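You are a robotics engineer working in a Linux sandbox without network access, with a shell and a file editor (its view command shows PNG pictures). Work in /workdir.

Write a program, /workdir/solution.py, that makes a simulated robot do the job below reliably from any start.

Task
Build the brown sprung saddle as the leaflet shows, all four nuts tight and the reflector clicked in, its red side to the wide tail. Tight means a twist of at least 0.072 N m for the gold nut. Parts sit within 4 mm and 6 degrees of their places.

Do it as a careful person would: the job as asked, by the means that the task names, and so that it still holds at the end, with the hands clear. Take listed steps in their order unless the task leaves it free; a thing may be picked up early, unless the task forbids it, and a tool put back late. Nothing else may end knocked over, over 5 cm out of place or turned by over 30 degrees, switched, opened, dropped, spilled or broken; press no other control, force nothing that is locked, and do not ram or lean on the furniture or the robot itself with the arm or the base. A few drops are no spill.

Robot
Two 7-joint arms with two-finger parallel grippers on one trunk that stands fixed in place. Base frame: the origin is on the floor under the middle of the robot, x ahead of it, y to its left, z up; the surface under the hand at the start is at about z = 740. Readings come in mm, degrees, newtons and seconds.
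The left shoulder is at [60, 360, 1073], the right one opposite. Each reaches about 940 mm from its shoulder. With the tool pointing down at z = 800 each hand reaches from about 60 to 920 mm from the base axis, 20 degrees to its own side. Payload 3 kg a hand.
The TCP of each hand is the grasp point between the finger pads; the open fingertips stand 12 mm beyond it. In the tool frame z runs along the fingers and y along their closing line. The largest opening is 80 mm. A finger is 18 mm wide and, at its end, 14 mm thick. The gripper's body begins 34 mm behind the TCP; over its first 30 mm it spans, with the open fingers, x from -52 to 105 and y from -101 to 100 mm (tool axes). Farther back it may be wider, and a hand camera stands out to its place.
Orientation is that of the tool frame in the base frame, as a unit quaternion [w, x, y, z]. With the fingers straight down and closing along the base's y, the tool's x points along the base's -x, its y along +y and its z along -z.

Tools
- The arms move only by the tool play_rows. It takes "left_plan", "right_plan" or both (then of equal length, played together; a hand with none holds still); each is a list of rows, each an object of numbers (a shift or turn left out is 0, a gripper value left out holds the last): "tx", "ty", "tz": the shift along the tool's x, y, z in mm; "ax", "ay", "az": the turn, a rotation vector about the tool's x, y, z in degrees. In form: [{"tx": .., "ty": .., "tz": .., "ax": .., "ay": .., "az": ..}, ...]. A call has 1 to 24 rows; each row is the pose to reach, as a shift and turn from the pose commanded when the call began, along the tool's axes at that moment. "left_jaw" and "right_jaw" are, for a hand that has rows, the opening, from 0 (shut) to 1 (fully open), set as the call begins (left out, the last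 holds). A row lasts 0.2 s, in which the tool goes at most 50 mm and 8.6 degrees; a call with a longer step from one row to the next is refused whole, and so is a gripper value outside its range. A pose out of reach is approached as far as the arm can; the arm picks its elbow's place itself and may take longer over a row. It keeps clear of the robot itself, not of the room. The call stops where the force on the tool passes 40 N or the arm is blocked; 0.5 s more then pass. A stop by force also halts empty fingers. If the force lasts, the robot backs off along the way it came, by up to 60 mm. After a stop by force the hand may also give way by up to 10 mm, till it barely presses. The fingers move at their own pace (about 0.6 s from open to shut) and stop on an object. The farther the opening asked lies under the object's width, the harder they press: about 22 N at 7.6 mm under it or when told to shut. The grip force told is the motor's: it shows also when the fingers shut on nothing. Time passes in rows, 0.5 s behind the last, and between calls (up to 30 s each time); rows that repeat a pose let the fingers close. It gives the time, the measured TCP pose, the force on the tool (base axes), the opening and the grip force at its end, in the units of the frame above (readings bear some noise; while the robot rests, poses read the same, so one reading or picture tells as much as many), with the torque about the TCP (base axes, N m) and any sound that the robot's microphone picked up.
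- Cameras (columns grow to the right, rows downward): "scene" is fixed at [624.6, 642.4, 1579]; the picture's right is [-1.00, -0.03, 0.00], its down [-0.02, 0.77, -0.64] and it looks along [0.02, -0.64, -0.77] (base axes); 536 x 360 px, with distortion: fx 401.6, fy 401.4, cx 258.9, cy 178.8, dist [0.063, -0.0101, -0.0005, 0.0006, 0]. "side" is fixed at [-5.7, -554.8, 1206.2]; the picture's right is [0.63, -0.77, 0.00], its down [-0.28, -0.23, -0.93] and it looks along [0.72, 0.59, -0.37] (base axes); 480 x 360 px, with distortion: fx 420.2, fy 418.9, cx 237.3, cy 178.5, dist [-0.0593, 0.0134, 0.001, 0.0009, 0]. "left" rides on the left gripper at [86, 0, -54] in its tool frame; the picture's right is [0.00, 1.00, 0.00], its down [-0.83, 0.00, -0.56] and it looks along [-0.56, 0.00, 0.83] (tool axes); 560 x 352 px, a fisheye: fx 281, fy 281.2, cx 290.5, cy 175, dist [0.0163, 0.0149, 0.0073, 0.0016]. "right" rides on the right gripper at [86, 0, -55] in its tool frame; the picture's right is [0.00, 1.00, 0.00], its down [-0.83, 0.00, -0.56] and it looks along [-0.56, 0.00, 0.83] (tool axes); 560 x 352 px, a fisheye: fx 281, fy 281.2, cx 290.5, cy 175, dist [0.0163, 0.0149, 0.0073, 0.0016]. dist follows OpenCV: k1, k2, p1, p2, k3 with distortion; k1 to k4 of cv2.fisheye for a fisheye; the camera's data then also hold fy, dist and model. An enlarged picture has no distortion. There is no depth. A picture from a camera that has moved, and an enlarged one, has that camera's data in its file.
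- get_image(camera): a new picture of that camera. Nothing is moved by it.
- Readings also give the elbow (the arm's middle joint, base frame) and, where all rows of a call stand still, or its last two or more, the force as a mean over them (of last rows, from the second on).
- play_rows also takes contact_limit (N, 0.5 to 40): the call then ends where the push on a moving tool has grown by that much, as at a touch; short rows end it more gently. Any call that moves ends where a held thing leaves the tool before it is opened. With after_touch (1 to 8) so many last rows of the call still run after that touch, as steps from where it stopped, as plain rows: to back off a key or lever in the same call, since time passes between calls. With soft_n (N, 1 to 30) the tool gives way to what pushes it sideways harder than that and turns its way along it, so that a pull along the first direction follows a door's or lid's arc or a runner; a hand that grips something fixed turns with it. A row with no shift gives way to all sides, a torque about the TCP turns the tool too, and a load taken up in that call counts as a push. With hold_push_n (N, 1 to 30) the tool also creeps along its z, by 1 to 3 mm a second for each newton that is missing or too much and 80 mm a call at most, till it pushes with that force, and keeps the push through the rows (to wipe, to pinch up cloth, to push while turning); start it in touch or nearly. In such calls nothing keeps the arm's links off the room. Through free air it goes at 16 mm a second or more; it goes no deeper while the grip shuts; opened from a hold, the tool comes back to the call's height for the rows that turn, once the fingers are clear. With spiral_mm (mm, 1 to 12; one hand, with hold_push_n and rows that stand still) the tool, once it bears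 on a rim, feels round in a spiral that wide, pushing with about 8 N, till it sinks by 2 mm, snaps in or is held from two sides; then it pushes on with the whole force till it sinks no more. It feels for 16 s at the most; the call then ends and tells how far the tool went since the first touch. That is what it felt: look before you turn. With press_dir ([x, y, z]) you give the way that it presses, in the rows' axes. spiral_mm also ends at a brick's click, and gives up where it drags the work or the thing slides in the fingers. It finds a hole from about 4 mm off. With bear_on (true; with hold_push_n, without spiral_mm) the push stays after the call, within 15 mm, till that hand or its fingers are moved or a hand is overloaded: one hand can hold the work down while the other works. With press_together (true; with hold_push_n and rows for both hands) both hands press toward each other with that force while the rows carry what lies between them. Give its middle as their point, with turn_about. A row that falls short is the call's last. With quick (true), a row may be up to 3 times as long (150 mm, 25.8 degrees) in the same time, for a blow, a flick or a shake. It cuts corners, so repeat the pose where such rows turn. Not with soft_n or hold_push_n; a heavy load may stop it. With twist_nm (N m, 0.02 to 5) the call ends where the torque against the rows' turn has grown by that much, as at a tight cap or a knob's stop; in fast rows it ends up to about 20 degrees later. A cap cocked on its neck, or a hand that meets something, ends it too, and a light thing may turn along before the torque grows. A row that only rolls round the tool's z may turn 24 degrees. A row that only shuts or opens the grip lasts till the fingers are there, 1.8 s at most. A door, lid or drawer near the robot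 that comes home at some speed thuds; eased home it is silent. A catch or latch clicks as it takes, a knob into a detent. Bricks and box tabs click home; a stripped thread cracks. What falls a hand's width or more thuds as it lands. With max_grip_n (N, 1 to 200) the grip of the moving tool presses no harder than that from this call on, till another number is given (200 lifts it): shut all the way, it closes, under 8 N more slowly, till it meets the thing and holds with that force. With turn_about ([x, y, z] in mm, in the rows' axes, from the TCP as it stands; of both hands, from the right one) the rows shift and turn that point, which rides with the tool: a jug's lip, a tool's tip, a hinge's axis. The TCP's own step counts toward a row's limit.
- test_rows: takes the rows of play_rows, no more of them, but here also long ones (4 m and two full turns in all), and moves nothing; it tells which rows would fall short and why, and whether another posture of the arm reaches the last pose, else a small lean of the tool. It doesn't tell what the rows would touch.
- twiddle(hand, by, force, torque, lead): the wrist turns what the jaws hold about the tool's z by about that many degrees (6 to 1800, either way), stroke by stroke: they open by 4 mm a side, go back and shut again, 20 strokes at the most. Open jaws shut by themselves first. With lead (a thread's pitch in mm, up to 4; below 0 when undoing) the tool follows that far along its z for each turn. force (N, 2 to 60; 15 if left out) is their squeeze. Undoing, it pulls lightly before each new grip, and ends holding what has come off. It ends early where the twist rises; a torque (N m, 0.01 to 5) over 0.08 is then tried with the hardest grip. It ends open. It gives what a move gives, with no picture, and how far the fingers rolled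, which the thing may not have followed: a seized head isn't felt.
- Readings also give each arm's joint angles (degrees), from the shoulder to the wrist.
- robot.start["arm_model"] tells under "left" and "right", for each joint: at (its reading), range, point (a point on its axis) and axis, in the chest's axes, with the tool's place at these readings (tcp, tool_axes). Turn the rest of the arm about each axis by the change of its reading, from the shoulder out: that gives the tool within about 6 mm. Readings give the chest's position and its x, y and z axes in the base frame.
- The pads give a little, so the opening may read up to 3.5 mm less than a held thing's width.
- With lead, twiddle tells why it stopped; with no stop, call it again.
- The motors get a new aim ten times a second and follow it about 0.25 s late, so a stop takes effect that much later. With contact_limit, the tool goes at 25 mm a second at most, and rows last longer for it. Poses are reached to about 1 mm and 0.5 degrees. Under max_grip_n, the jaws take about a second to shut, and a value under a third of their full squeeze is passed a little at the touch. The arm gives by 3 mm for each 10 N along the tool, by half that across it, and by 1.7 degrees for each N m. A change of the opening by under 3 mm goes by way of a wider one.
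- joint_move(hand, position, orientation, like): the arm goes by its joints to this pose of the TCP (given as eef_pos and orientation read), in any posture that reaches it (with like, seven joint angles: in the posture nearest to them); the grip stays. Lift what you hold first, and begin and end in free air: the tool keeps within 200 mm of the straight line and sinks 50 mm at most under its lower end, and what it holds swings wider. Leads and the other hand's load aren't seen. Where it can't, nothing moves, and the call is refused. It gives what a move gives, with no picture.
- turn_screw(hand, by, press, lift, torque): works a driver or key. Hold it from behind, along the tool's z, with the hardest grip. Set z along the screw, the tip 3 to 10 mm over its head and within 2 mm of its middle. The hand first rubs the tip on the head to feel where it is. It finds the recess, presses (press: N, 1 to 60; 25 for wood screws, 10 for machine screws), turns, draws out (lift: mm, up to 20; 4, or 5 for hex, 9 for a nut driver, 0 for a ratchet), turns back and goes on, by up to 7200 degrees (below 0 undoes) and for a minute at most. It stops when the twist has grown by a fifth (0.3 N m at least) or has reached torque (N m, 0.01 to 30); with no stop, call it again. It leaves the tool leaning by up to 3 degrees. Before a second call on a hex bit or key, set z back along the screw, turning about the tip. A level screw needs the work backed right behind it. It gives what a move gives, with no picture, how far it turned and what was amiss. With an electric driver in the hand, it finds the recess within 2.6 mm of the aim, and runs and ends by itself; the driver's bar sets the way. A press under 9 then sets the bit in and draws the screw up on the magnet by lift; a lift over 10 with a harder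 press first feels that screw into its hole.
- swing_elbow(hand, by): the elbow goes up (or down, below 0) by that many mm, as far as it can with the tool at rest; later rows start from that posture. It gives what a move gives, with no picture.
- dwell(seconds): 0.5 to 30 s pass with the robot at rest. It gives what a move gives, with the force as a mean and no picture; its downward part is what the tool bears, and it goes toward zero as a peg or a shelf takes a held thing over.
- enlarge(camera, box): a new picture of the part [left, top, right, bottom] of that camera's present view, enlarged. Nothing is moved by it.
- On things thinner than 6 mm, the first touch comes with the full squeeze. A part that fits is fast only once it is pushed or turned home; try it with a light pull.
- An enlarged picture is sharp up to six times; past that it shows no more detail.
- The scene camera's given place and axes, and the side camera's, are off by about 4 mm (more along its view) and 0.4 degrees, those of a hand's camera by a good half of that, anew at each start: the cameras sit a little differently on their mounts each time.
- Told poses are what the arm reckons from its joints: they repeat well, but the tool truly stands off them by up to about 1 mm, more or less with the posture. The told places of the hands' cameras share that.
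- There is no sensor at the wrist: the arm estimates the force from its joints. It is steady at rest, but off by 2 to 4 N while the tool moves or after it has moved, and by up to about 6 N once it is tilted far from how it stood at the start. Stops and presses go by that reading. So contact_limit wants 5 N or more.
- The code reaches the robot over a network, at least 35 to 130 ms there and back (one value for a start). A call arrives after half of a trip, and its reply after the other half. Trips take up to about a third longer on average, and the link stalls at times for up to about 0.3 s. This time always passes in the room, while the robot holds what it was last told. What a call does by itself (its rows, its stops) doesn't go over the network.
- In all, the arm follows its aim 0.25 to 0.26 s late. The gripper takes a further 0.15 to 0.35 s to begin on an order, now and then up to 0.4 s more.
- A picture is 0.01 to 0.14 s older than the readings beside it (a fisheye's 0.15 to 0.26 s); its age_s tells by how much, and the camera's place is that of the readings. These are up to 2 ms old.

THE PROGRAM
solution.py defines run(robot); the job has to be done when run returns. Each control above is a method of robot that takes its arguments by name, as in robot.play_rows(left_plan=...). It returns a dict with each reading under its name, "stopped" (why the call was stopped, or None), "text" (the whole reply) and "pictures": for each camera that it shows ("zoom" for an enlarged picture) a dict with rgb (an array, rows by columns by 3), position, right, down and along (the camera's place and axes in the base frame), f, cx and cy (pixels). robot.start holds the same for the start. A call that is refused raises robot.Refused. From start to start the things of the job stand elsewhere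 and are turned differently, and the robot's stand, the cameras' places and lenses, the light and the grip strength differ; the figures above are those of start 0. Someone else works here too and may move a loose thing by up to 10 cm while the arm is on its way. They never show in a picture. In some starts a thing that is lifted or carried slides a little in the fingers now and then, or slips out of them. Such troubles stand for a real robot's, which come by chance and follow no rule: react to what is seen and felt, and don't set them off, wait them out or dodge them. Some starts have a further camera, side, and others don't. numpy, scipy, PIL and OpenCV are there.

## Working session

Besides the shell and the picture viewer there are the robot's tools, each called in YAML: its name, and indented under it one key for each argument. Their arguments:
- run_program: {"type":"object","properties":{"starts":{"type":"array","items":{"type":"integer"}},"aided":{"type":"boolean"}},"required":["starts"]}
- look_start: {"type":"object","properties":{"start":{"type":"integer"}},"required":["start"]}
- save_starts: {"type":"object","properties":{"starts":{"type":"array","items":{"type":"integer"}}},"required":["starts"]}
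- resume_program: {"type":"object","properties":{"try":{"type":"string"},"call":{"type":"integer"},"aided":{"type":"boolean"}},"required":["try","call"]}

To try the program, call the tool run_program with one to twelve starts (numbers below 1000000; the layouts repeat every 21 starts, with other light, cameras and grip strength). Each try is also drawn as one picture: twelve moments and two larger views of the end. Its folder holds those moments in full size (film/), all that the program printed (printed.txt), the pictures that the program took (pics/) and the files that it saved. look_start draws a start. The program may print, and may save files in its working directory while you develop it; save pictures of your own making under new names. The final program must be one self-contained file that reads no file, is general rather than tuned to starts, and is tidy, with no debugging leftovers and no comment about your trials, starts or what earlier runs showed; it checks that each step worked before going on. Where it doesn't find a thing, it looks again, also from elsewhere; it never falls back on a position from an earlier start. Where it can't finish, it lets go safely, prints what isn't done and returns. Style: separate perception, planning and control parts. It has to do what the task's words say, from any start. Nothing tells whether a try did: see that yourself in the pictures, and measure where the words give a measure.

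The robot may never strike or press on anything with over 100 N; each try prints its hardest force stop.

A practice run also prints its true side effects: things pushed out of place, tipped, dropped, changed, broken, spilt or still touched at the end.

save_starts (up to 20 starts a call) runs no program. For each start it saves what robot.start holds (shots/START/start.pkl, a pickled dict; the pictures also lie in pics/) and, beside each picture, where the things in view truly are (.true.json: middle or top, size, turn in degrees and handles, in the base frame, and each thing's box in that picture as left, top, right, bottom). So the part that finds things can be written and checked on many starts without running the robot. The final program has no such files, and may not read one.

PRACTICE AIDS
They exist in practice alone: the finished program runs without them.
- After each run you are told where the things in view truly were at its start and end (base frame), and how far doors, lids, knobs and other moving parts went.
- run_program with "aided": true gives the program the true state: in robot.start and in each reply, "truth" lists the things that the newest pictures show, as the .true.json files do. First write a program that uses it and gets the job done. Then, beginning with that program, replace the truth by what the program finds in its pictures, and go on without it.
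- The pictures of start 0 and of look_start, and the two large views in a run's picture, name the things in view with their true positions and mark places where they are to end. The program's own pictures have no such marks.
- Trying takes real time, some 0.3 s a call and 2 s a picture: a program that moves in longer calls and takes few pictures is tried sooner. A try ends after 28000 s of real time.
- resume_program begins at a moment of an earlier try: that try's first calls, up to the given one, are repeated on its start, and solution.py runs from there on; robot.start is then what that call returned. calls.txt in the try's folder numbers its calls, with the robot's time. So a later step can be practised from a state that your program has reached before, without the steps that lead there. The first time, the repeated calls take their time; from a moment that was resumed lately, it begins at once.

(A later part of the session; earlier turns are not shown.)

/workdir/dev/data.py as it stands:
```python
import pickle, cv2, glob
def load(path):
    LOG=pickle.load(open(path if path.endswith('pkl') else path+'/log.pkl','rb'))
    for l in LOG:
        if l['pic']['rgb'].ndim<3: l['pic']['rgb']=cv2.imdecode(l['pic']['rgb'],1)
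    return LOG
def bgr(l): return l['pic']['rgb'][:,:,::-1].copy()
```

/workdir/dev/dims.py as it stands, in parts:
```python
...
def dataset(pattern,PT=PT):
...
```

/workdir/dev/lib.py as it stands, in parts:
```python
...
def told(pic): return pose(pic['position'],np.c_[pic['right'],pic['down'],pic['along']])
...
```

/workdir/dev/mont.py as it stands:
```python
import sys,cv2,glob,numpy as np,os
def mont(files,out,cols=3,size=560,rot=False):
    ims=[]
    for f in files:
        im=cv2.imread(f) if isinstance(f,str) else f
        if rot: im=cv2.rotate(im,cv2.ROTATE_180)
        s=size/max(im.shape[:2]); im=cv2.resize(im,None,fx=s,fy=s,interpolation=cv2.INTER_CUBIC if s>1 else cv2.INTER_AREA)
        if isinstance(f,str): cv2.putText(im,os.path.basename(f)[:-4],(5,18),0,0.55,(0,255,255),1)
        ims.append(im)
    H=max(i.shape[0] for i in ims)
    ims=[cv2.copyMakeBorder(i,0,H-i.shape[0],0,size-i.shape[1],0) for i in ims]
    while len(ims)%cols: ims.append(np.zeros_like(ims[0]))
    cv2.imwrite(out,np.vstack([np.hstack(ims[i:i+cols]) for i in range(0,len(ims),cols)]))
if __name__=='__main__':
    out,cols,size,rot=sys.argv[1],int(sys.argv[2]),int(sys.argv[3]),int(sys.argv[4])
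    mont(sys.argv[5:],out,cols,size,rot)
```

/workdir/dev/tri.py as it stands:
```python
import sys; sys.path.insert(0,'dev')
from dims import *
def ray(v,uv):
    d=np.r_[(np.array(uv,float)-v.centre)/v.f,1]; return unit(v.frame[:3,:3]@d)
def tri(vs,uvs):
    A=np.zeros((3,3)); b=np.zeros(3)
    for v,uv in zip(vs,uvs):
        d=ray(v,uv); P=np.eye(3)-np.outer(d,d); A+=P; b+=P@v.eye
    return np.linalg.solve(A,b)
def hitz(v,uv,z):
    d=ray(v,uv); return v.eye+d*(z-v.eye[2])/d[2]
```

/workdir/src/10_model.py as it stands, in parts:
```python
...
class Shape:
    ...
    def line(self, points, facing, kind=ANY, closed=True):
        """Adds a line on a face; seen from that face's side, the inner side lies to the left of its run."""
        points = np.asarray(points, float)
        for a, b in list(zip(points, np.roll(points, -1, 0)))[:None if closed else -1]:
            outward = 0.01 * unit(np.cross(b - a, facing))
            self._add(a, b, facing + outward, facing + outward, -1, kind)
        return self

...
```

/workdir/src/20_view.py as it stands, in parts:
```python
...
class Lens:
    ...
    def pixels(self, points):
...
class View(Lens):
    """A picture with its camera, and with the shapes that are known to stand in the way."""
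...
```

View /workdir/view/a.png

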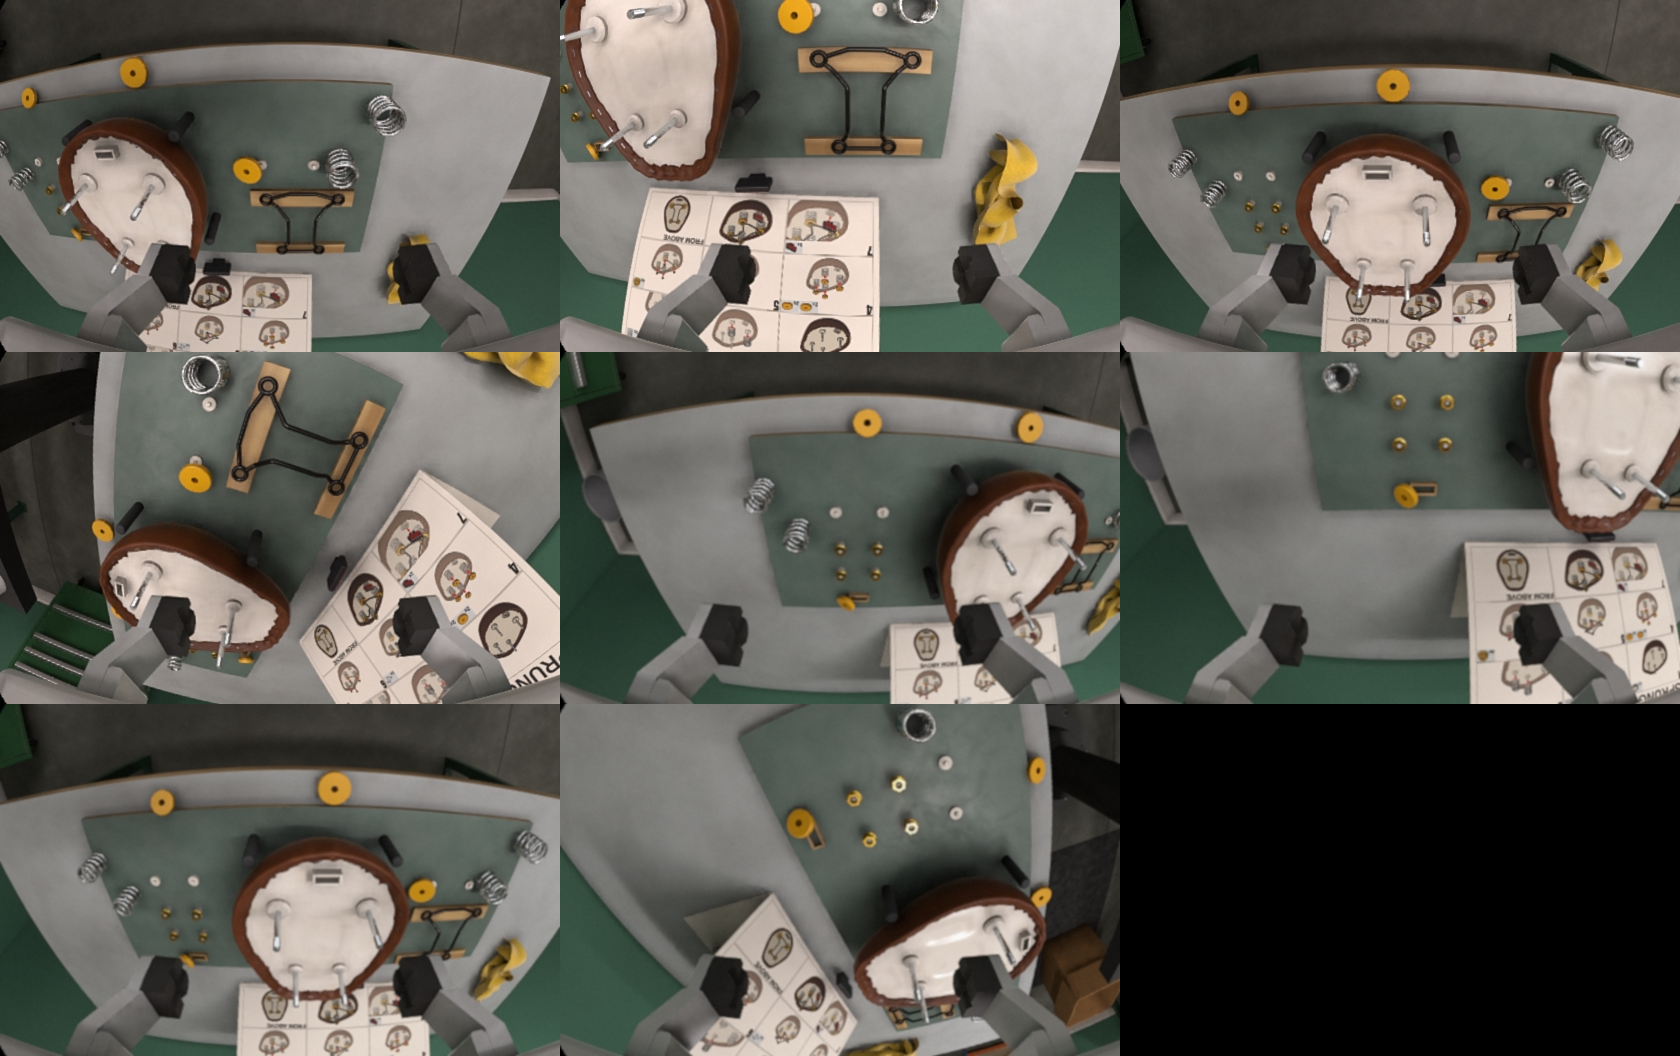

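View /workdir/view/b.png

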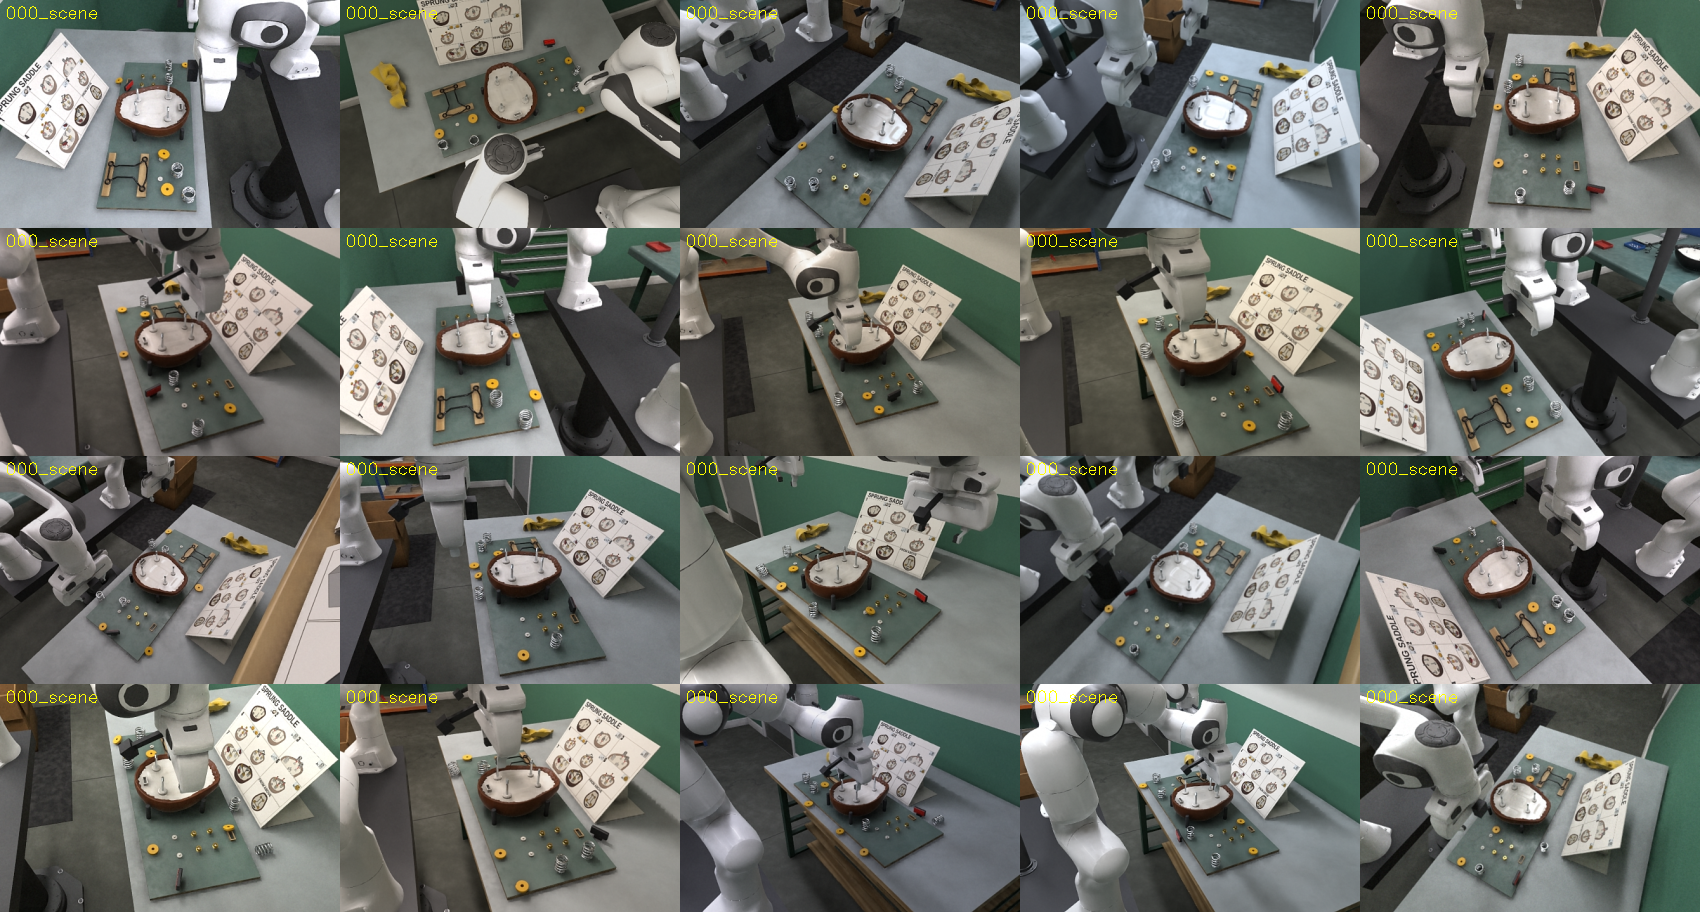

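```bash
cd /workdir && cat >> dev/tri.py <<'E'
def tri(vs,uvs,p0=(800,0,800)):
    r=least_squares(lambda p:np.hstack([v.pixels(p)[0]-uv for v,uv in zip(vs,uvs)]),p0); return r.x,np.abs(r.fun).max().round(1)
def ortho(v,c,z,x=(-250,420),y=(-450,520),res=1.):
    X,Y=np.meshgrid(np.arange(x[1],x[0],-res),np.arange(y[1],y[0],-res),indexing='ij')
    px=v.pixels(np.c_[X.ravel()+c[0],Y.ravel()+c[1],np.full(X.size,z)]).reshape(X.shape+(2,)).astype(np.float32)
    return cv2.remap(v.rgb[:,:,::-1],px,None,cv2.INTER_LINEAR)
E
python3 - <<'E'
import sys; sys.path.insert(0,'dev')
from tri import *
import pickle
D=dataset('runs/007_start2'); g=lambda t,h:[l['view'] for l in D if l['tag']==t and l['hand']==h][0]
c=np.array([690,-50,0])
a=tri([g('surveyB','left'),g('surveyD','left'),g('surveyB','right'),g('surveyD','right')],[(90,188),(301,286),(345,191),(212,191)]); print(a[0]-c,a[1])
b=tri([g('surveyB','left'),g('surveyD','left'),g('surveyB','right'),g('surveyD','right')],[(319,197),(420,119),(537,191),(297,319)]); print(b[0]-c,b[1],np.linalg.norm(a[0]-b[0]))
# start 0: scene + side
s=pickle.load(open('shots/0/start.pkl','rb'))['pictures']; V={k:View(told(p),p) for k,p in s.items()}
k=480/720
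print([tri([V['scene'],V['side']],[np.array(u)*536/720,(np.array(w)-[720,0])*k]) for u,w in (((132,69),(1320,152)),((231,187),(1243,318)))])
print(tri([V['scene'],V['left']],[np.array((136,357))*536/720,np.array((386,328))*560/720]))
ims=[]
for t,h in (('surveyA','left'),('surveyA','right'),('surveyC','left')): ims.append(ortho(g(t,h),c,836,(-170,170),(-150,150),.6))
for im in ims:
    for x in range(-150,151,50): cv2.line(im,(0,int((170-x)/.6)),(999,int((170-x)/.6)),(0,255,0),1); cv2.line(im,(int((150-x)/.6),0),(int((150-x)/.6),999),(0,255,0),1)
mont(ims,'view/a.png',3,566)
for t,h,pts in (('surveyB','right',[(278,50),(326,50),(278,92),(325,92),(306,138)]),):
    pass
from scipy.optimize import least_squares
def onz(v,uv,z): return least_squares(lambda p:v.pixels([p[0],p[1],z])[0]-uv,v.eye[:2]+[50,0]).x-c[:2]
v=g('surveyA','right'); print('pegs',onz(v,(276,160),760),onz(v,(323,160),760),'holder',onz(v,(300,246),760),'posts',onz(v,(397,120),814),onz(v,(368,232),814))
v=g('surveyA','left'); print('pegs',onz(v,(263,165),760),onz(v,(314,165),760),'posts',onz(v,(187,119),814),onz(v,(216,220),814))
v=g('surveyB','left'); print('blocks',[onz(v,u,761) for u in ((238,48),(371,48),(240,72),(370,72),(246,140),(363,140),(245,153),(362,153))],'cloth',[onz(v,u,750) for u in ((432,135),(480,170),(415,242),(458,230))])
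E
```

```text
runs/007_start2 left [-1.77 -1.46 -0.03] [-0.2   0.11  0.07]
runs/007_start2 right [-3.12 -0.2   4.81] [ 0.17  0.09 -0.11]
[ 227.93 -144.89  743.16] 2.1
[236.82 272.16 748.68] 1.2 417.18486906234193
[(array([1036.73, -220.25, 1010.53]), np.float64(0.9)), (array([ 892.77, -180.27,  751.69]), np.float64(1.5))]
(array([984.31, 224.22, 754.74]), np.float64(1.4))
pegs [ -51.15 -250.01] [ -51.19 -185.31] holder [ 125.24 -213.19] posts [-136.59 -112.57] [  36.55 -118.33]
pegs [-42.05 189.  ] [-42.44 261.02] posts [-137.54  111.79] [ 15.22 123.35]
blocks [array([  5.2 , 166.55]), array([  2.46, 322.53]), array([ 34.75, 167.23]), array([ 32.24, 324.26]), array([127.57, 168.47]), array([126.11, 326.31]), array([147.68, 165.5 ]), array([146.44, 327.66])] cloth [array([119.55, 435.42]), array([179.66, 551.13]), array([349.03, 472.39]), array([322.72, 562.84])]
```

View /workdir/view/a.png

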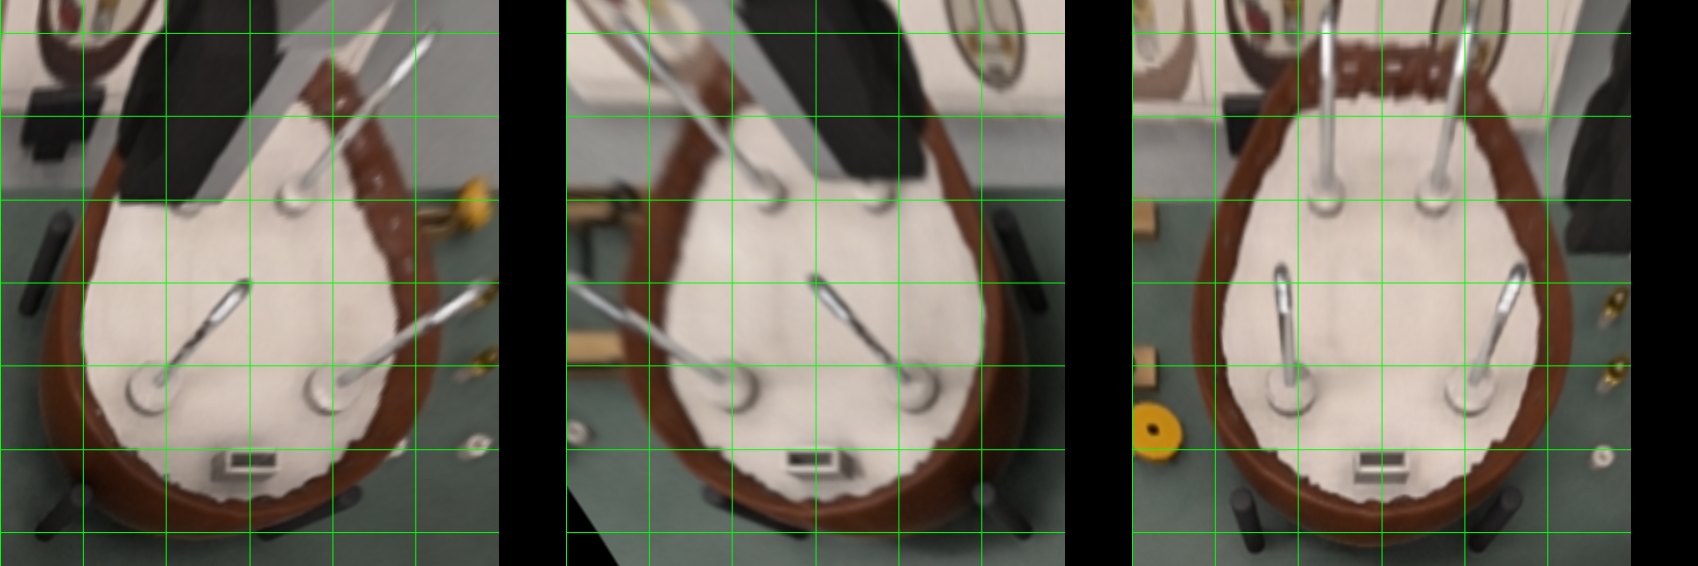

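```bash
cd /workdir && ls && ls src dev runs && cat src/00_head.py src/10_model.py
```

```text
dev
pics
runs
shots
solution.py
src
start0
view
dev:
base.py
collect.py
data.py
dims.py
dims2.py
fing.py
helpers.py
lib.py
mech.py
mech2.py
mech3.py
mech4.py
mech5.py
mont.py
tri.py
tri1.py

runs:
002_start0
003_start0
004_start5
005_start5
006_start5
007_start1
007_start15
007_start2
008_start5
009_start5
010_start5
011_start5
012_start5
013_start5
014_start5

src:
00_head.py
10_model.py
20_view.py
"""Builds the sprung saddle: springs, caps, rail frame, nuts and reflector, in the leaflet's order.

The file has four parts: the shapes of the things, perception, planning and control.
Lengths are in mm and angles in degrees; poses are 4 x 4 matrices in the robot's base frame.
"""
import itertools

import cv2
import numpy as np
from scipy.spatial import ConvexHull
from scipy.spatial.transform import Rotation

UP = np.array([0.0, 0.0, 1.0])


def unit(v):
    v = np.asarray(v, float)
    return v / np.maximum(np.linalg.norm(v, axis=-1, keepdims=True), 1e-9)


def pose(at=(0, 0, 0), turn=(0, 0, 0)):
    """The pose at a place, turned by a rotation vector or a rotation matrix."""
    T = np.eye(4)
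    T[:3, :3] = turn if np.ndim(turn) == 2 else Rotation.from_rotvec(turn, degrees=True).as_matrix()
    T[:3, 3] = at
    return T


def spin(degrees):
    return pose(turn=(0, 0, degrees))


def inverse(T):
    return pose(-T[:3, :3].T @ T[:3, 3], T[:3, :3].T)


def carry(T, points):
    """Points given in the frame T, expressed in T's parent frame."""
    return np.asarray(points, float) @ T[:3, :3].T + T[:3, 3]


def shifted(T, by):
    return pose(by) @ T


def rotvec(T):
    return Rotation.from_matrix(T[:3, :3]).as_rotvec(degrees=True)


def angle(a, b):
    return float(np.degrees(np.arccos(np.clip(unit(a) @ unit(b), -1, 1))))


def heading(v):
    return float(np.degrees(np.arctan2(v[1], v[0])))


def wrapped(degrees, period=360.0):
    return (degrees + period / 2) % period - period / 2


def distance(A, B):
    return float(np.linalg.norm(A[:3, 3] - B[:3, 3]))


def swing(a, b):
    """The smallest turn that brings direction a onto direction b."""
    axis = np.cross(a, b)
    if np.linalg.norm(axis) < 1e-9:
        axis = np.cross(a, [0.6, 0.8, 0.1])
    return pose(turn=unit(axis) * angle(a, b))


# ======================================================================================================================
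# Shapes: what the things look like, as edges that a camera can find
# ======================================================================================================================

ANY, YELLOW, DARK, RED, BRIGHT = range(5)  # what lies on the inner side of an edge


def ring(radius, z, sides=32, centre=(0, 0), phase=0.0):
    a = np.radians(phase) + np.arange(sides) * 2 * np.pi / sides
    return np.c_[centre[0] + radius * np.cos(a), centre[1] + radius * np.sin(a), np.full(sides, float(z))]


def lathe(profile, sides=32, centre=(0, 0)):
    """The corners of a turned body, from (radius, height) pairs."""
    return np.vstack([ring(r, z, sides, centre) for r, z in profile])


def block(xs, ys, zs):
    return np.array(list(itertools.product(xs, ys, zs)), float)


def along(a, b, spacing):
    n = max(1, int(round(np.linalg.norm(b - a) / spacing)))
    return a + np.outer((np.arange(n) + 0.5) / n, b - a)


def faces_of(corners):
    """The distinct face planes of the corners' convex hull, as outward normal and offset."""
    return np.unique(np.round(ConvexHull(corners).equations, 5), axis=0)


def behind_faces(planes, points, eye, slack=0.15):
    """Which points are hidden from the eye by the convex body with these face planes."""
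    start = points @ planes[:, :3].T + planes[:, 3] + slack
    rate = (eye - points) @ planes[:, :3].T
    t = -start / np.where(np.abs(rate) < 1e-9, 1e-9, rate)
    enter = np.where(rate < 0, t, 0).max(1)
    leave = np.where(rate >= 0, t, 1).min(1)
    return np.maximum(enter, 0) < np.minimum(leave, 1)


class Shape:
    """A thing made of convex bodies, lines drawn on them and round wires."""

    def __init__(self, spacing):
        self.spacing = spacing
        self.edges = np.empty((0, 14))  # point, tangent, the two faces' normals, kind as outline, kind as crease
        self.wires = np.empty((0, 8))  # point, tangent, radius, kind
        self.bodies = []

    def _add(self, a, b, n1, n2, outline, crease):
        points = along(a, b, self.spacing)
        rest = np.r_[unit(b - a), n1, n2, outline, crease]
        self.edges = np.vstack([self.edges, np.c_[points, np.tile(rest, (len(points), 1))]])

    def body(self, corners, outline=ANY, crease=ANY, keep=None):
        """Adds a convex body; -1 as a kind leaves those edges out, as does keep for edges with such a middle."""
        hull = ConvexHull(corners)
        self.bodies.append(faces_of(corners))
        for i, (simplex, neighbours) in enumerate(zip(hull.simplices, hull.neighbors)):
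            for k, j in enumerate(neighbours):
                n1, n2 = hull.equations[i, :3], hull.equations[j, :3]
                a, b = corners[np.delete(simplex, k)]
                if j > i and n1 @ n2 < 0.99999 and max(outline, crease) >= 0 and (keep is None or keep((a + b) / 2)):
                    self._add(a, b, n1, n2, outline, crease if n1 @ n2 < 0.82 else -1)
        return self

    def line(self, points, facing, kind=ANY, closed=True):
        """Adds a line on a face; seen from that face's side, the inner side lies to the left of its run."""
        points = np.asarray(points, float)
        for a, b in list(zip(points, np.roll(points, -1, 0)))[:None if closed else -1]:
            outward = 0.01 * unit(np.cross(b - a, facing))
            self._add(a, b, facing + outward, facing + outward, -1, kind)
        return self

    def wire(self, points, radius, kind=ANY):
        for a, b in zip(points[:-1], points[1:]):
            middles = along(np.asarray(a, float), np.asarray(b, float), self.spacing)
            rest = np.r_[unit(np.subtract(b, a)), radius, kind]
            self.wires = np.vstack([self.wires, np.c_[middles, np.tile(rest, (len(middles), 1))]])
        return self

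    def hides(self, points, eye):
        """Which points this shape hides from the eye; all in the shape's own frame."""
        hidden = np.zeros(len(points), bool)
        for planes in self.bodies:
            hidden |= behind_faces(planes, points, eye)
        if len(self.wires):
            rays, centres = unit(points - eye), self.wires[:, :3] - eye
            depth = rays @ centres.T
            miss = (centres ** 2).sum(1) - depth ** 2
            nearer = depth < np.linalg.norm(points - eye, axis=1)[:, None] - 0.5
            hidden |= (nearer & (miss < (0.9 * self.wires[:, 6]) ** 2)).any(1)
        return hidden

    def contour(self, eye):
        """The edges seen from the eye: points, tangents, outward normals across the line of sight, and kinds."""
        E, W = self.edges, self.wires
        sight = eye - E[:, :3]
        front1, front2 = (E[:, 6:9] * sight).sum(1) > 0, (E[:, 9:12] * sight).sum(1) > 0
        kinds = np.where(front1 != front2, E[:, 12], np.where(front1, E[:, 13], -1))
        E, sight, kinds = E[kinds >= 0], sight[kinds >= 0], kinds[kinds >= 0]
        normals = unit(np.cross(E[:, 3:6], sight))
        mean = E[:, 6:9] + E[:, 9:12]
        drawn = (E[:, 6:9] == E[:, 9:12]).all(1, keepdims=True)
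        outward = np.where(drawn, np.cross(E[:, 3:6], sight), mean)
        normals *= np.sign((normals * outward).sum(1))[:, None]
        across = unit(np.cross(W[:, 3:6], eye - W[:, :3]))
        points = np.vstack([E[:, :3], W[:, :3] + across * W[:, 6:7], W[:, :3] - across * W[:, 6:7]])
        tangents = np.vstack([E[:, 3:6], W[:, 3:6], W[:, 3:6]])
        normals = np.vstack([normals, across, -across])
        kinds = np.r_[kinds, W[:, 7], W[:, 7]].astype(int)
        seen = ~self.hides(points, eye)
        return points[seen], tangents[seen], normals[seen], kinds[seen]
```

```bash
cd /workdir && cat src/20_view.py dev/lib.py dev/fing.py
```

```text
# ======================================================================================================================
# Perception
# ======================================================================================================================

class Lens:
    """A camera at one place: maps between points and pixels."""

    def __init__(self, frame, picture):
        self.frame = frame  # its axes are right, down and along
        self.eye = frame[:3, 3]
        self.f = np.array([picture["f"], picture.get("fy", picture["f"])])
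        self.centre = np.array([picture["cx"], picture["cy"]]) - 0.5
        self.model, self.dist = picture.get("model"), picture.get("dist")
        self.size = np.array(picture["rgb"].shape[1::-1])

    def pixels(self, points):
        local = (np.atleast_2d(points) - self.eye) @ self.frame[:3, :3]
        k = self.dist
        if self.model == "fisheye":
            r = np.maximum(np.hypot(local[:, 0], local[:, 1]), 1e-9)
            a = np.arctan2(r, local[:, 2])
            flat = local[:, :2] * (a * np.polyval([k[3], k[2], k[1], k[0], 1], a * a) / r)[:, None]
        else:
            flat = local[:, :2] / np.maximum(local[:, 2:], 1e-3)
            if self.model is not None:
                r2 = np.minimum((flat ** 2).sum(1, keepdims=True), 2.0)
                flat = flat * (1 + k[0] * r2 + k[1] * r2 ** 2)
        return flat * self.f + self.centre

    def covers(self, pixels, margin=2):
        return ((pixels >= margin) & (pixels <= self.size - 1 - margin)).all(-1)


class View(Lens):
    """A picture with its camera, and with the shapes that are known to stand in the way."""

    def __init__(self, frame, picture, screens=()):
        super().__init__(frame, picture)
        self.picture, self.rgb, self.screens = picture, picture["rgb"], list(screens)
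        self._blurred = {}

    def moved(self, T):
        """The same view, told in another frame."""
        view = View(T @ self.frame, self.picture, [(shape, T @ at) for shape, at in self.screens])
        view._blurred = self._blurred
        return view

    def sees(self, points, screens=()):
        seen = self.covers(self.pixels(points))
        for shape, at in self.screens + list(screens):
            back = inverse(at)
            seen[seen] = ~shape.hides(carry(back, points[seen]), carry(back, self.eye))
        return seen

    def sample(self, pixels, blur):
        """The colours at a two-dimensional array of pixels."""
        blur = round(2 ** (round(2 * np.log2(blur)) / 2), 2)
        if blur not in self._blurred:
            self._blurred[blur] = cv2.GaussianBlur(self.rgb.astype(np.float32), (0, 0), blur)
        return cv2.remap(self._blurred[blur], pixels.astype(np.float32), None, cv2.INTER_LINEAR,
                         borderMode=cv2.BORDER_REPLICATE)


def yellowness(rgb):
    warm = np.minimum(rgb[..., 0], rgb[..., 1])
    return (warm - rgb[..., 2]) / (warm + rgb[..., 2] + 20.0)


def redness(rgb):
    cool = np.maximum(rgb[..., 1], rgb[..., 2])
    return (rgb[..., 0] - cool) / (rgb[..., 0] + cool + 20.0)


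class EdgeScan:
    """The edges that one view shows along short lines across a shape's contour."""

    HALF = 20  # samples to each side

    def __init__(self, shape, at, view, reach, screens):
        points, tangents, normals, kinds = shape.contour(carry(inverse(at), view.eye))
        points, tangents, normals = carry(at, points), tangents @ at[:3, :3].T, normals @ at[:3, :3].T
        seen = view.sees(points, screens) if len(points) else np.zeros(0, bool)
        points, tangents, normals, kinds = points[seen], tangents[seen], normals[seen], kinds[seen]
        self.count = len(points)
        if not self.count:
            return
        self.pixels = pixels = view.pixels(points)
        run = unit(view.pixels(points + 0.1 * tangents) - pixels)
        out = (view.pixels(points + 0.1 * normals) - pixels) / 0.1
        across = run[:, ::-1] * [1, -1]
        scale = (across * out).sum(1)
        self.across = across = across * np.sign(scale)[:, None]
        self.scale = np.maximum(np.abs(scale), 1e-3)
        self.step = max(reach * np.median(self.scale) / self.HALF, 0.6)
        self.slopes = np.c_[normals, np.radians(np.cross(points - at[:3, 3], normals))]  # mm outward per mm or degree
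        self.strength, self.offset = self._edges(view, pixels, run, across, kinds, shape.spacing)

    def _edges(self, view, pixels, run, across, kinds, spacing):
        """For each sample of each line: how clear an edge peaks there, and its exact offset in mm."""
        steps = np.arange(-self.HALF - 2, self.HALF + 3)
        lines = pixels[:, None] + across[:, None] * (steps * self.step)[:, None]
        blur = max(0.7 * self.step, 0.8)
        aside = run[:, None] * np.clip(0.35 * spacing * np.median(self.scale), 1.0, 4.0)
        strips = [view.sample(lines + k * aside, blur) for k in (-1, 0, 1)]
        rgb = sum(strips) / 3
        gain = 1.25 * np.hypot(blur, 1.0) / self.step

        def rise(values):
            return (values[:, 2:] - values[:, :-2]) * gain

        light = rise(np.log(rgb + 15))
        askew = np.abs(np.log((strips[2] + 15) / (strips[0] + 15))[:, 1:-1]).mean(2)
        askew *= gain * self.step / np.linalg.norm(aside[0, 0])
        contrast = np.choose(kinds[:, None], [np.sqrt((light ** 2).mean(2)) / 0.07, -rise(yellowness(rgb)) / 0.12,
                                              light.mean(2) / 0.12, -rise(redness(rgb)) / 0.12, -light.mean(2) / 0.07])
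        before, here, after = contrast[:, :-2], contrast[:, 1:-1], contrast[:, 2:]
        peak = (here > before) & (here >= after) & (here > 0) & view.covers(lines[:, 2:-2], 0)
        straight = np.where(kinds[:, None] == ANY, 1 / (1 + (askew[:, 1:-1] / (0.07 * np.abs(here) + 1e-6)) ** 4), 1)
        strength = peak * straight * here ** 2 / (1 + here ** 2) * (0.8 + 0.2 * np.minimum(here / 8, 1))
        fine = np.where(peak, 0.5 * (before - after) / np.minimum(before - 2 * here + after, -1e-9), 0)
        return strength, (steps[2:-2] + fine) * self.step / self.scale[:, None]

    def reward(self):
        """For each sample of each line, how much better than by chance an edge would lie there."""
        spread = np.zeros_like(self.strength)
        for k in range(-3, 4):
            spread = np.maximum(spread, np.roll(np.pad(self.strength, ((0, 0), (3, 3))), k, 1)[:, 3:-3] * np.exp(-k * k / 4))
        return np.pad(spread - spread.mean(1, keepdims=True), ((0, 0), (1, 1)))

    def nearest(self, expected, tolerance):
        """For each line, the offset of the likeliest edge near the expected one, and its weight."""
        width = np.maximum(tolerance, 0.8 / self.scale)[:, None]
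        weights = self.strength * np.exp(-0.5 * ((self.offset - expected[:, None]) / width) ** 2)
        best, rows = weights.argmax(1), np.arange(self.count)
        return self.offset[rows, best], weights[rows, best]


class Fit:
    """A pose found for a shape, with the share of its contour that the pictures bear out."""

    def __init__(self, at, support, count):
        self.at, self.support, self.count = at, support, count


def nudged(at, delta):
    return pose(at[:3, 3] + delta[:3], pose(turn=delta[3:])[:3, :3] @ at[:3, :3])


def search_shift(scans, freedom, drift):
    """The shift and turn, within about its freedom, that lays the contours best on the scans' edges."""
    random = np.random.default_rng(0)
    reward = np.vstack([scan.reward() for scan in scans]).astype(np.float32)
    slopes = np.vstack([scan.slopes * (scan.scale / scan.step)[:, None] for scan in scans]).astype(np.float32)
    chosen = random.permutation(len(reward))[:400]
    reward, slopes = reward[chosen], slopes[chosen]
    rows = np.arange(len(reward)) * reward.shape[1]
    kept, noise = np.zeros((1, 6)), random.standard_normal((1500, 6)) * freedom
    for _ in range(7):
        tries = np.vstack([kept, kept[random.integers(len(kept), size=len(noise))] + noise])
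        index = np.clip(np.rint(tries.astype(np.float32) @ slopes.T) + EdgeScan.HALF + 1, 0, reward.shape[1] - 1)
        gain = reward.ravel()[index.astype(np.int32) + rows].mean(1) - drift(tries)
        kept = tries[np.argsort(-gain)[:25]]
        noise = random.standard_normal((500, 6)) * np.abs(noise).mean(0) * 0.7
    return kept[0]


def fit_shape(shape, guess, views, freedom, reach, screens=(), tolerance=0.25):
    """Lays a shape on the edges of the views.

    freedom gives how far the guess may be off, along and about the base axes; reach is how far its contour may be off.
    """
    freedom = np.maximum(np.asarray(freedom, float), 1e-4)
    at, first_reach = guess, reach

    def scanned(width):
        return [scan for scan in (EdgeScan(shape, at, view, width, screens) for view in views) if scan.count]

    def strayed():
        return np.r_[at[:3, 3] - guess[:3, 3], rotvec(at @ inverse(guess))]

    while reach > 5 * tolerance:
        scans, so_far = scanned(reach), strayed()
        if not scans:
            return Fit(guess, 0.0, 0)
        at = nudged(at, search_shift(scans, freedom * (reach / first_reach) ** 0.7,
                                     lambda tries: 0.003 * (((tries + so_far) / freedom) ** 2).sum(1)))
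        reach /= 2.2
    for width in (2.5 * tolerance, 1.5 * tolerance, tolerance):
        scans = scanned(6 * tolerance)
        if not scans:
            return Fit(guess, 0.0, 0)
        slopes, so_far, delta = np.vstack([scan.slopes for scan in scans]), strayed(), np.zeros(6)
        for _ in range(4):
            offsets, weights = np.hstack([scan.nearest(scan.slopes @ delta, width) for scan in scans])
            weighted = slopes * weights[:, None] / (3 * tolerance) ** 2
            delta = np.linalg.solve(weighted.T @ slopes + np.diag(freedom ** -2.0),
                                    weighted.T @ offsets - so_far / freedom ** 2)
        at = nudged(at, delta)
    return Fit(at, float(weights.mean()), len(weights))


import glob,sys,os
sys.path.insert(0,os.path.dirname(__file__))
for _f in sorted(glob.glob('/workdir/src/*.py')): exec(compile(open(_f).read(),_f,'exec'))
from mont import mont
from data import load
np.set_printoptions(precision=2,suppress=True,linewidth=170)
def told(pic): return pose(pic['position'],np.c_[pic['right'],pic['down'],pic['along']])
def overlay(view,items,screens=(),scale=1):
    im=cv2.resize(view.rgb[:,:,::-1],None,fx=scale,fy=scale,interpolation=cv2.INTER_CUBIC)
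    for shape,at in items:
        P,_,_,K=shape.contour(carry(inverse(at),view.eye))
        if not len(P): continue
        P=carry(at,P); s=view.sees(P,screens)
        for (u,v),k in zip((view.pixels(P[s])+.5)*scale-.5,K[s]):
            cv2.circle(im,(int(u*16),int(v*16)),14,[(0,255,0),(255,0,255),(0,255,255),(255,255,0),(0,0,255)][k],-1,cv2.LINE_AA,4)
    return im
import sys; sys.path.insert(0,'dev')
from lib import *
import pickle
M=pose((85.7,0,-54.6),np.array([[0,-.8268,-.5625],[1,0,0],[0,-.5625,.8268]]))
PTS=np.array([[9.12,8.15,12.81],[9.91,8.03,-2.55],[9.94,6.69,-2.81],[-6.79,6.72,-2.77]])-[1.55,0,0]
def pads(w,PTS=PTS):
    S=Shape(0.5); eye=M[:3,3]
    for s in (1,-1):
        f=lambda p,y=None:np.array([p[0],s*((p[1] if y is None else y)+w/2),p[2]])-eye
        A,B,C,D=PTS
        for a,b in ((f(A,1.5),f(A,7.5)),(f(A+(B-A)*.15),f(B)),(f(C),f(D)),(f(D,6.2),f(D,1.0))):
            S.line([a,b][::-s],np.array([.6,0,-.8]),DARK,closed=False)
    return S
def cal(pics,w=80,PTS=PTS):
    V=[View(M,p) for p in pics]
    return fit_shape(pads(w,PTS),pose(M[:3,3]),V,[2.5,2.5,2.5,.2,.2,.2],8,tolerance=0.12),V
if __name__=='__main__':
    ims=[]
    for f in sorted(glob.glob('runs/007*/log.pkl')):
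        LOG=load(f)
        for h in ('left','right'):
            g=lambda *ts:[l['pic'] for l in LOG if l['tag'] in ts and l['hand']==h]
            o=[]
            for ts,w in ((('fingerL','fingerR'),80),(('fingers',),80),(('shut',),0),(('surveyA','surveyB','surveyC'),80)):
                r,V=cal(g(*ts),w); o.append(f"{r.at[:3,3]-M[:3,3]} {rotvec(r.at)} {r.support:.2f}")
                if len(ims)<3: ims.append(overlay(V[0],[(pads(w),r.at)]))
            print(f[5:16],h,*o,sep='\n    ')
    mont(ims,'view/a.png',3,520)
```

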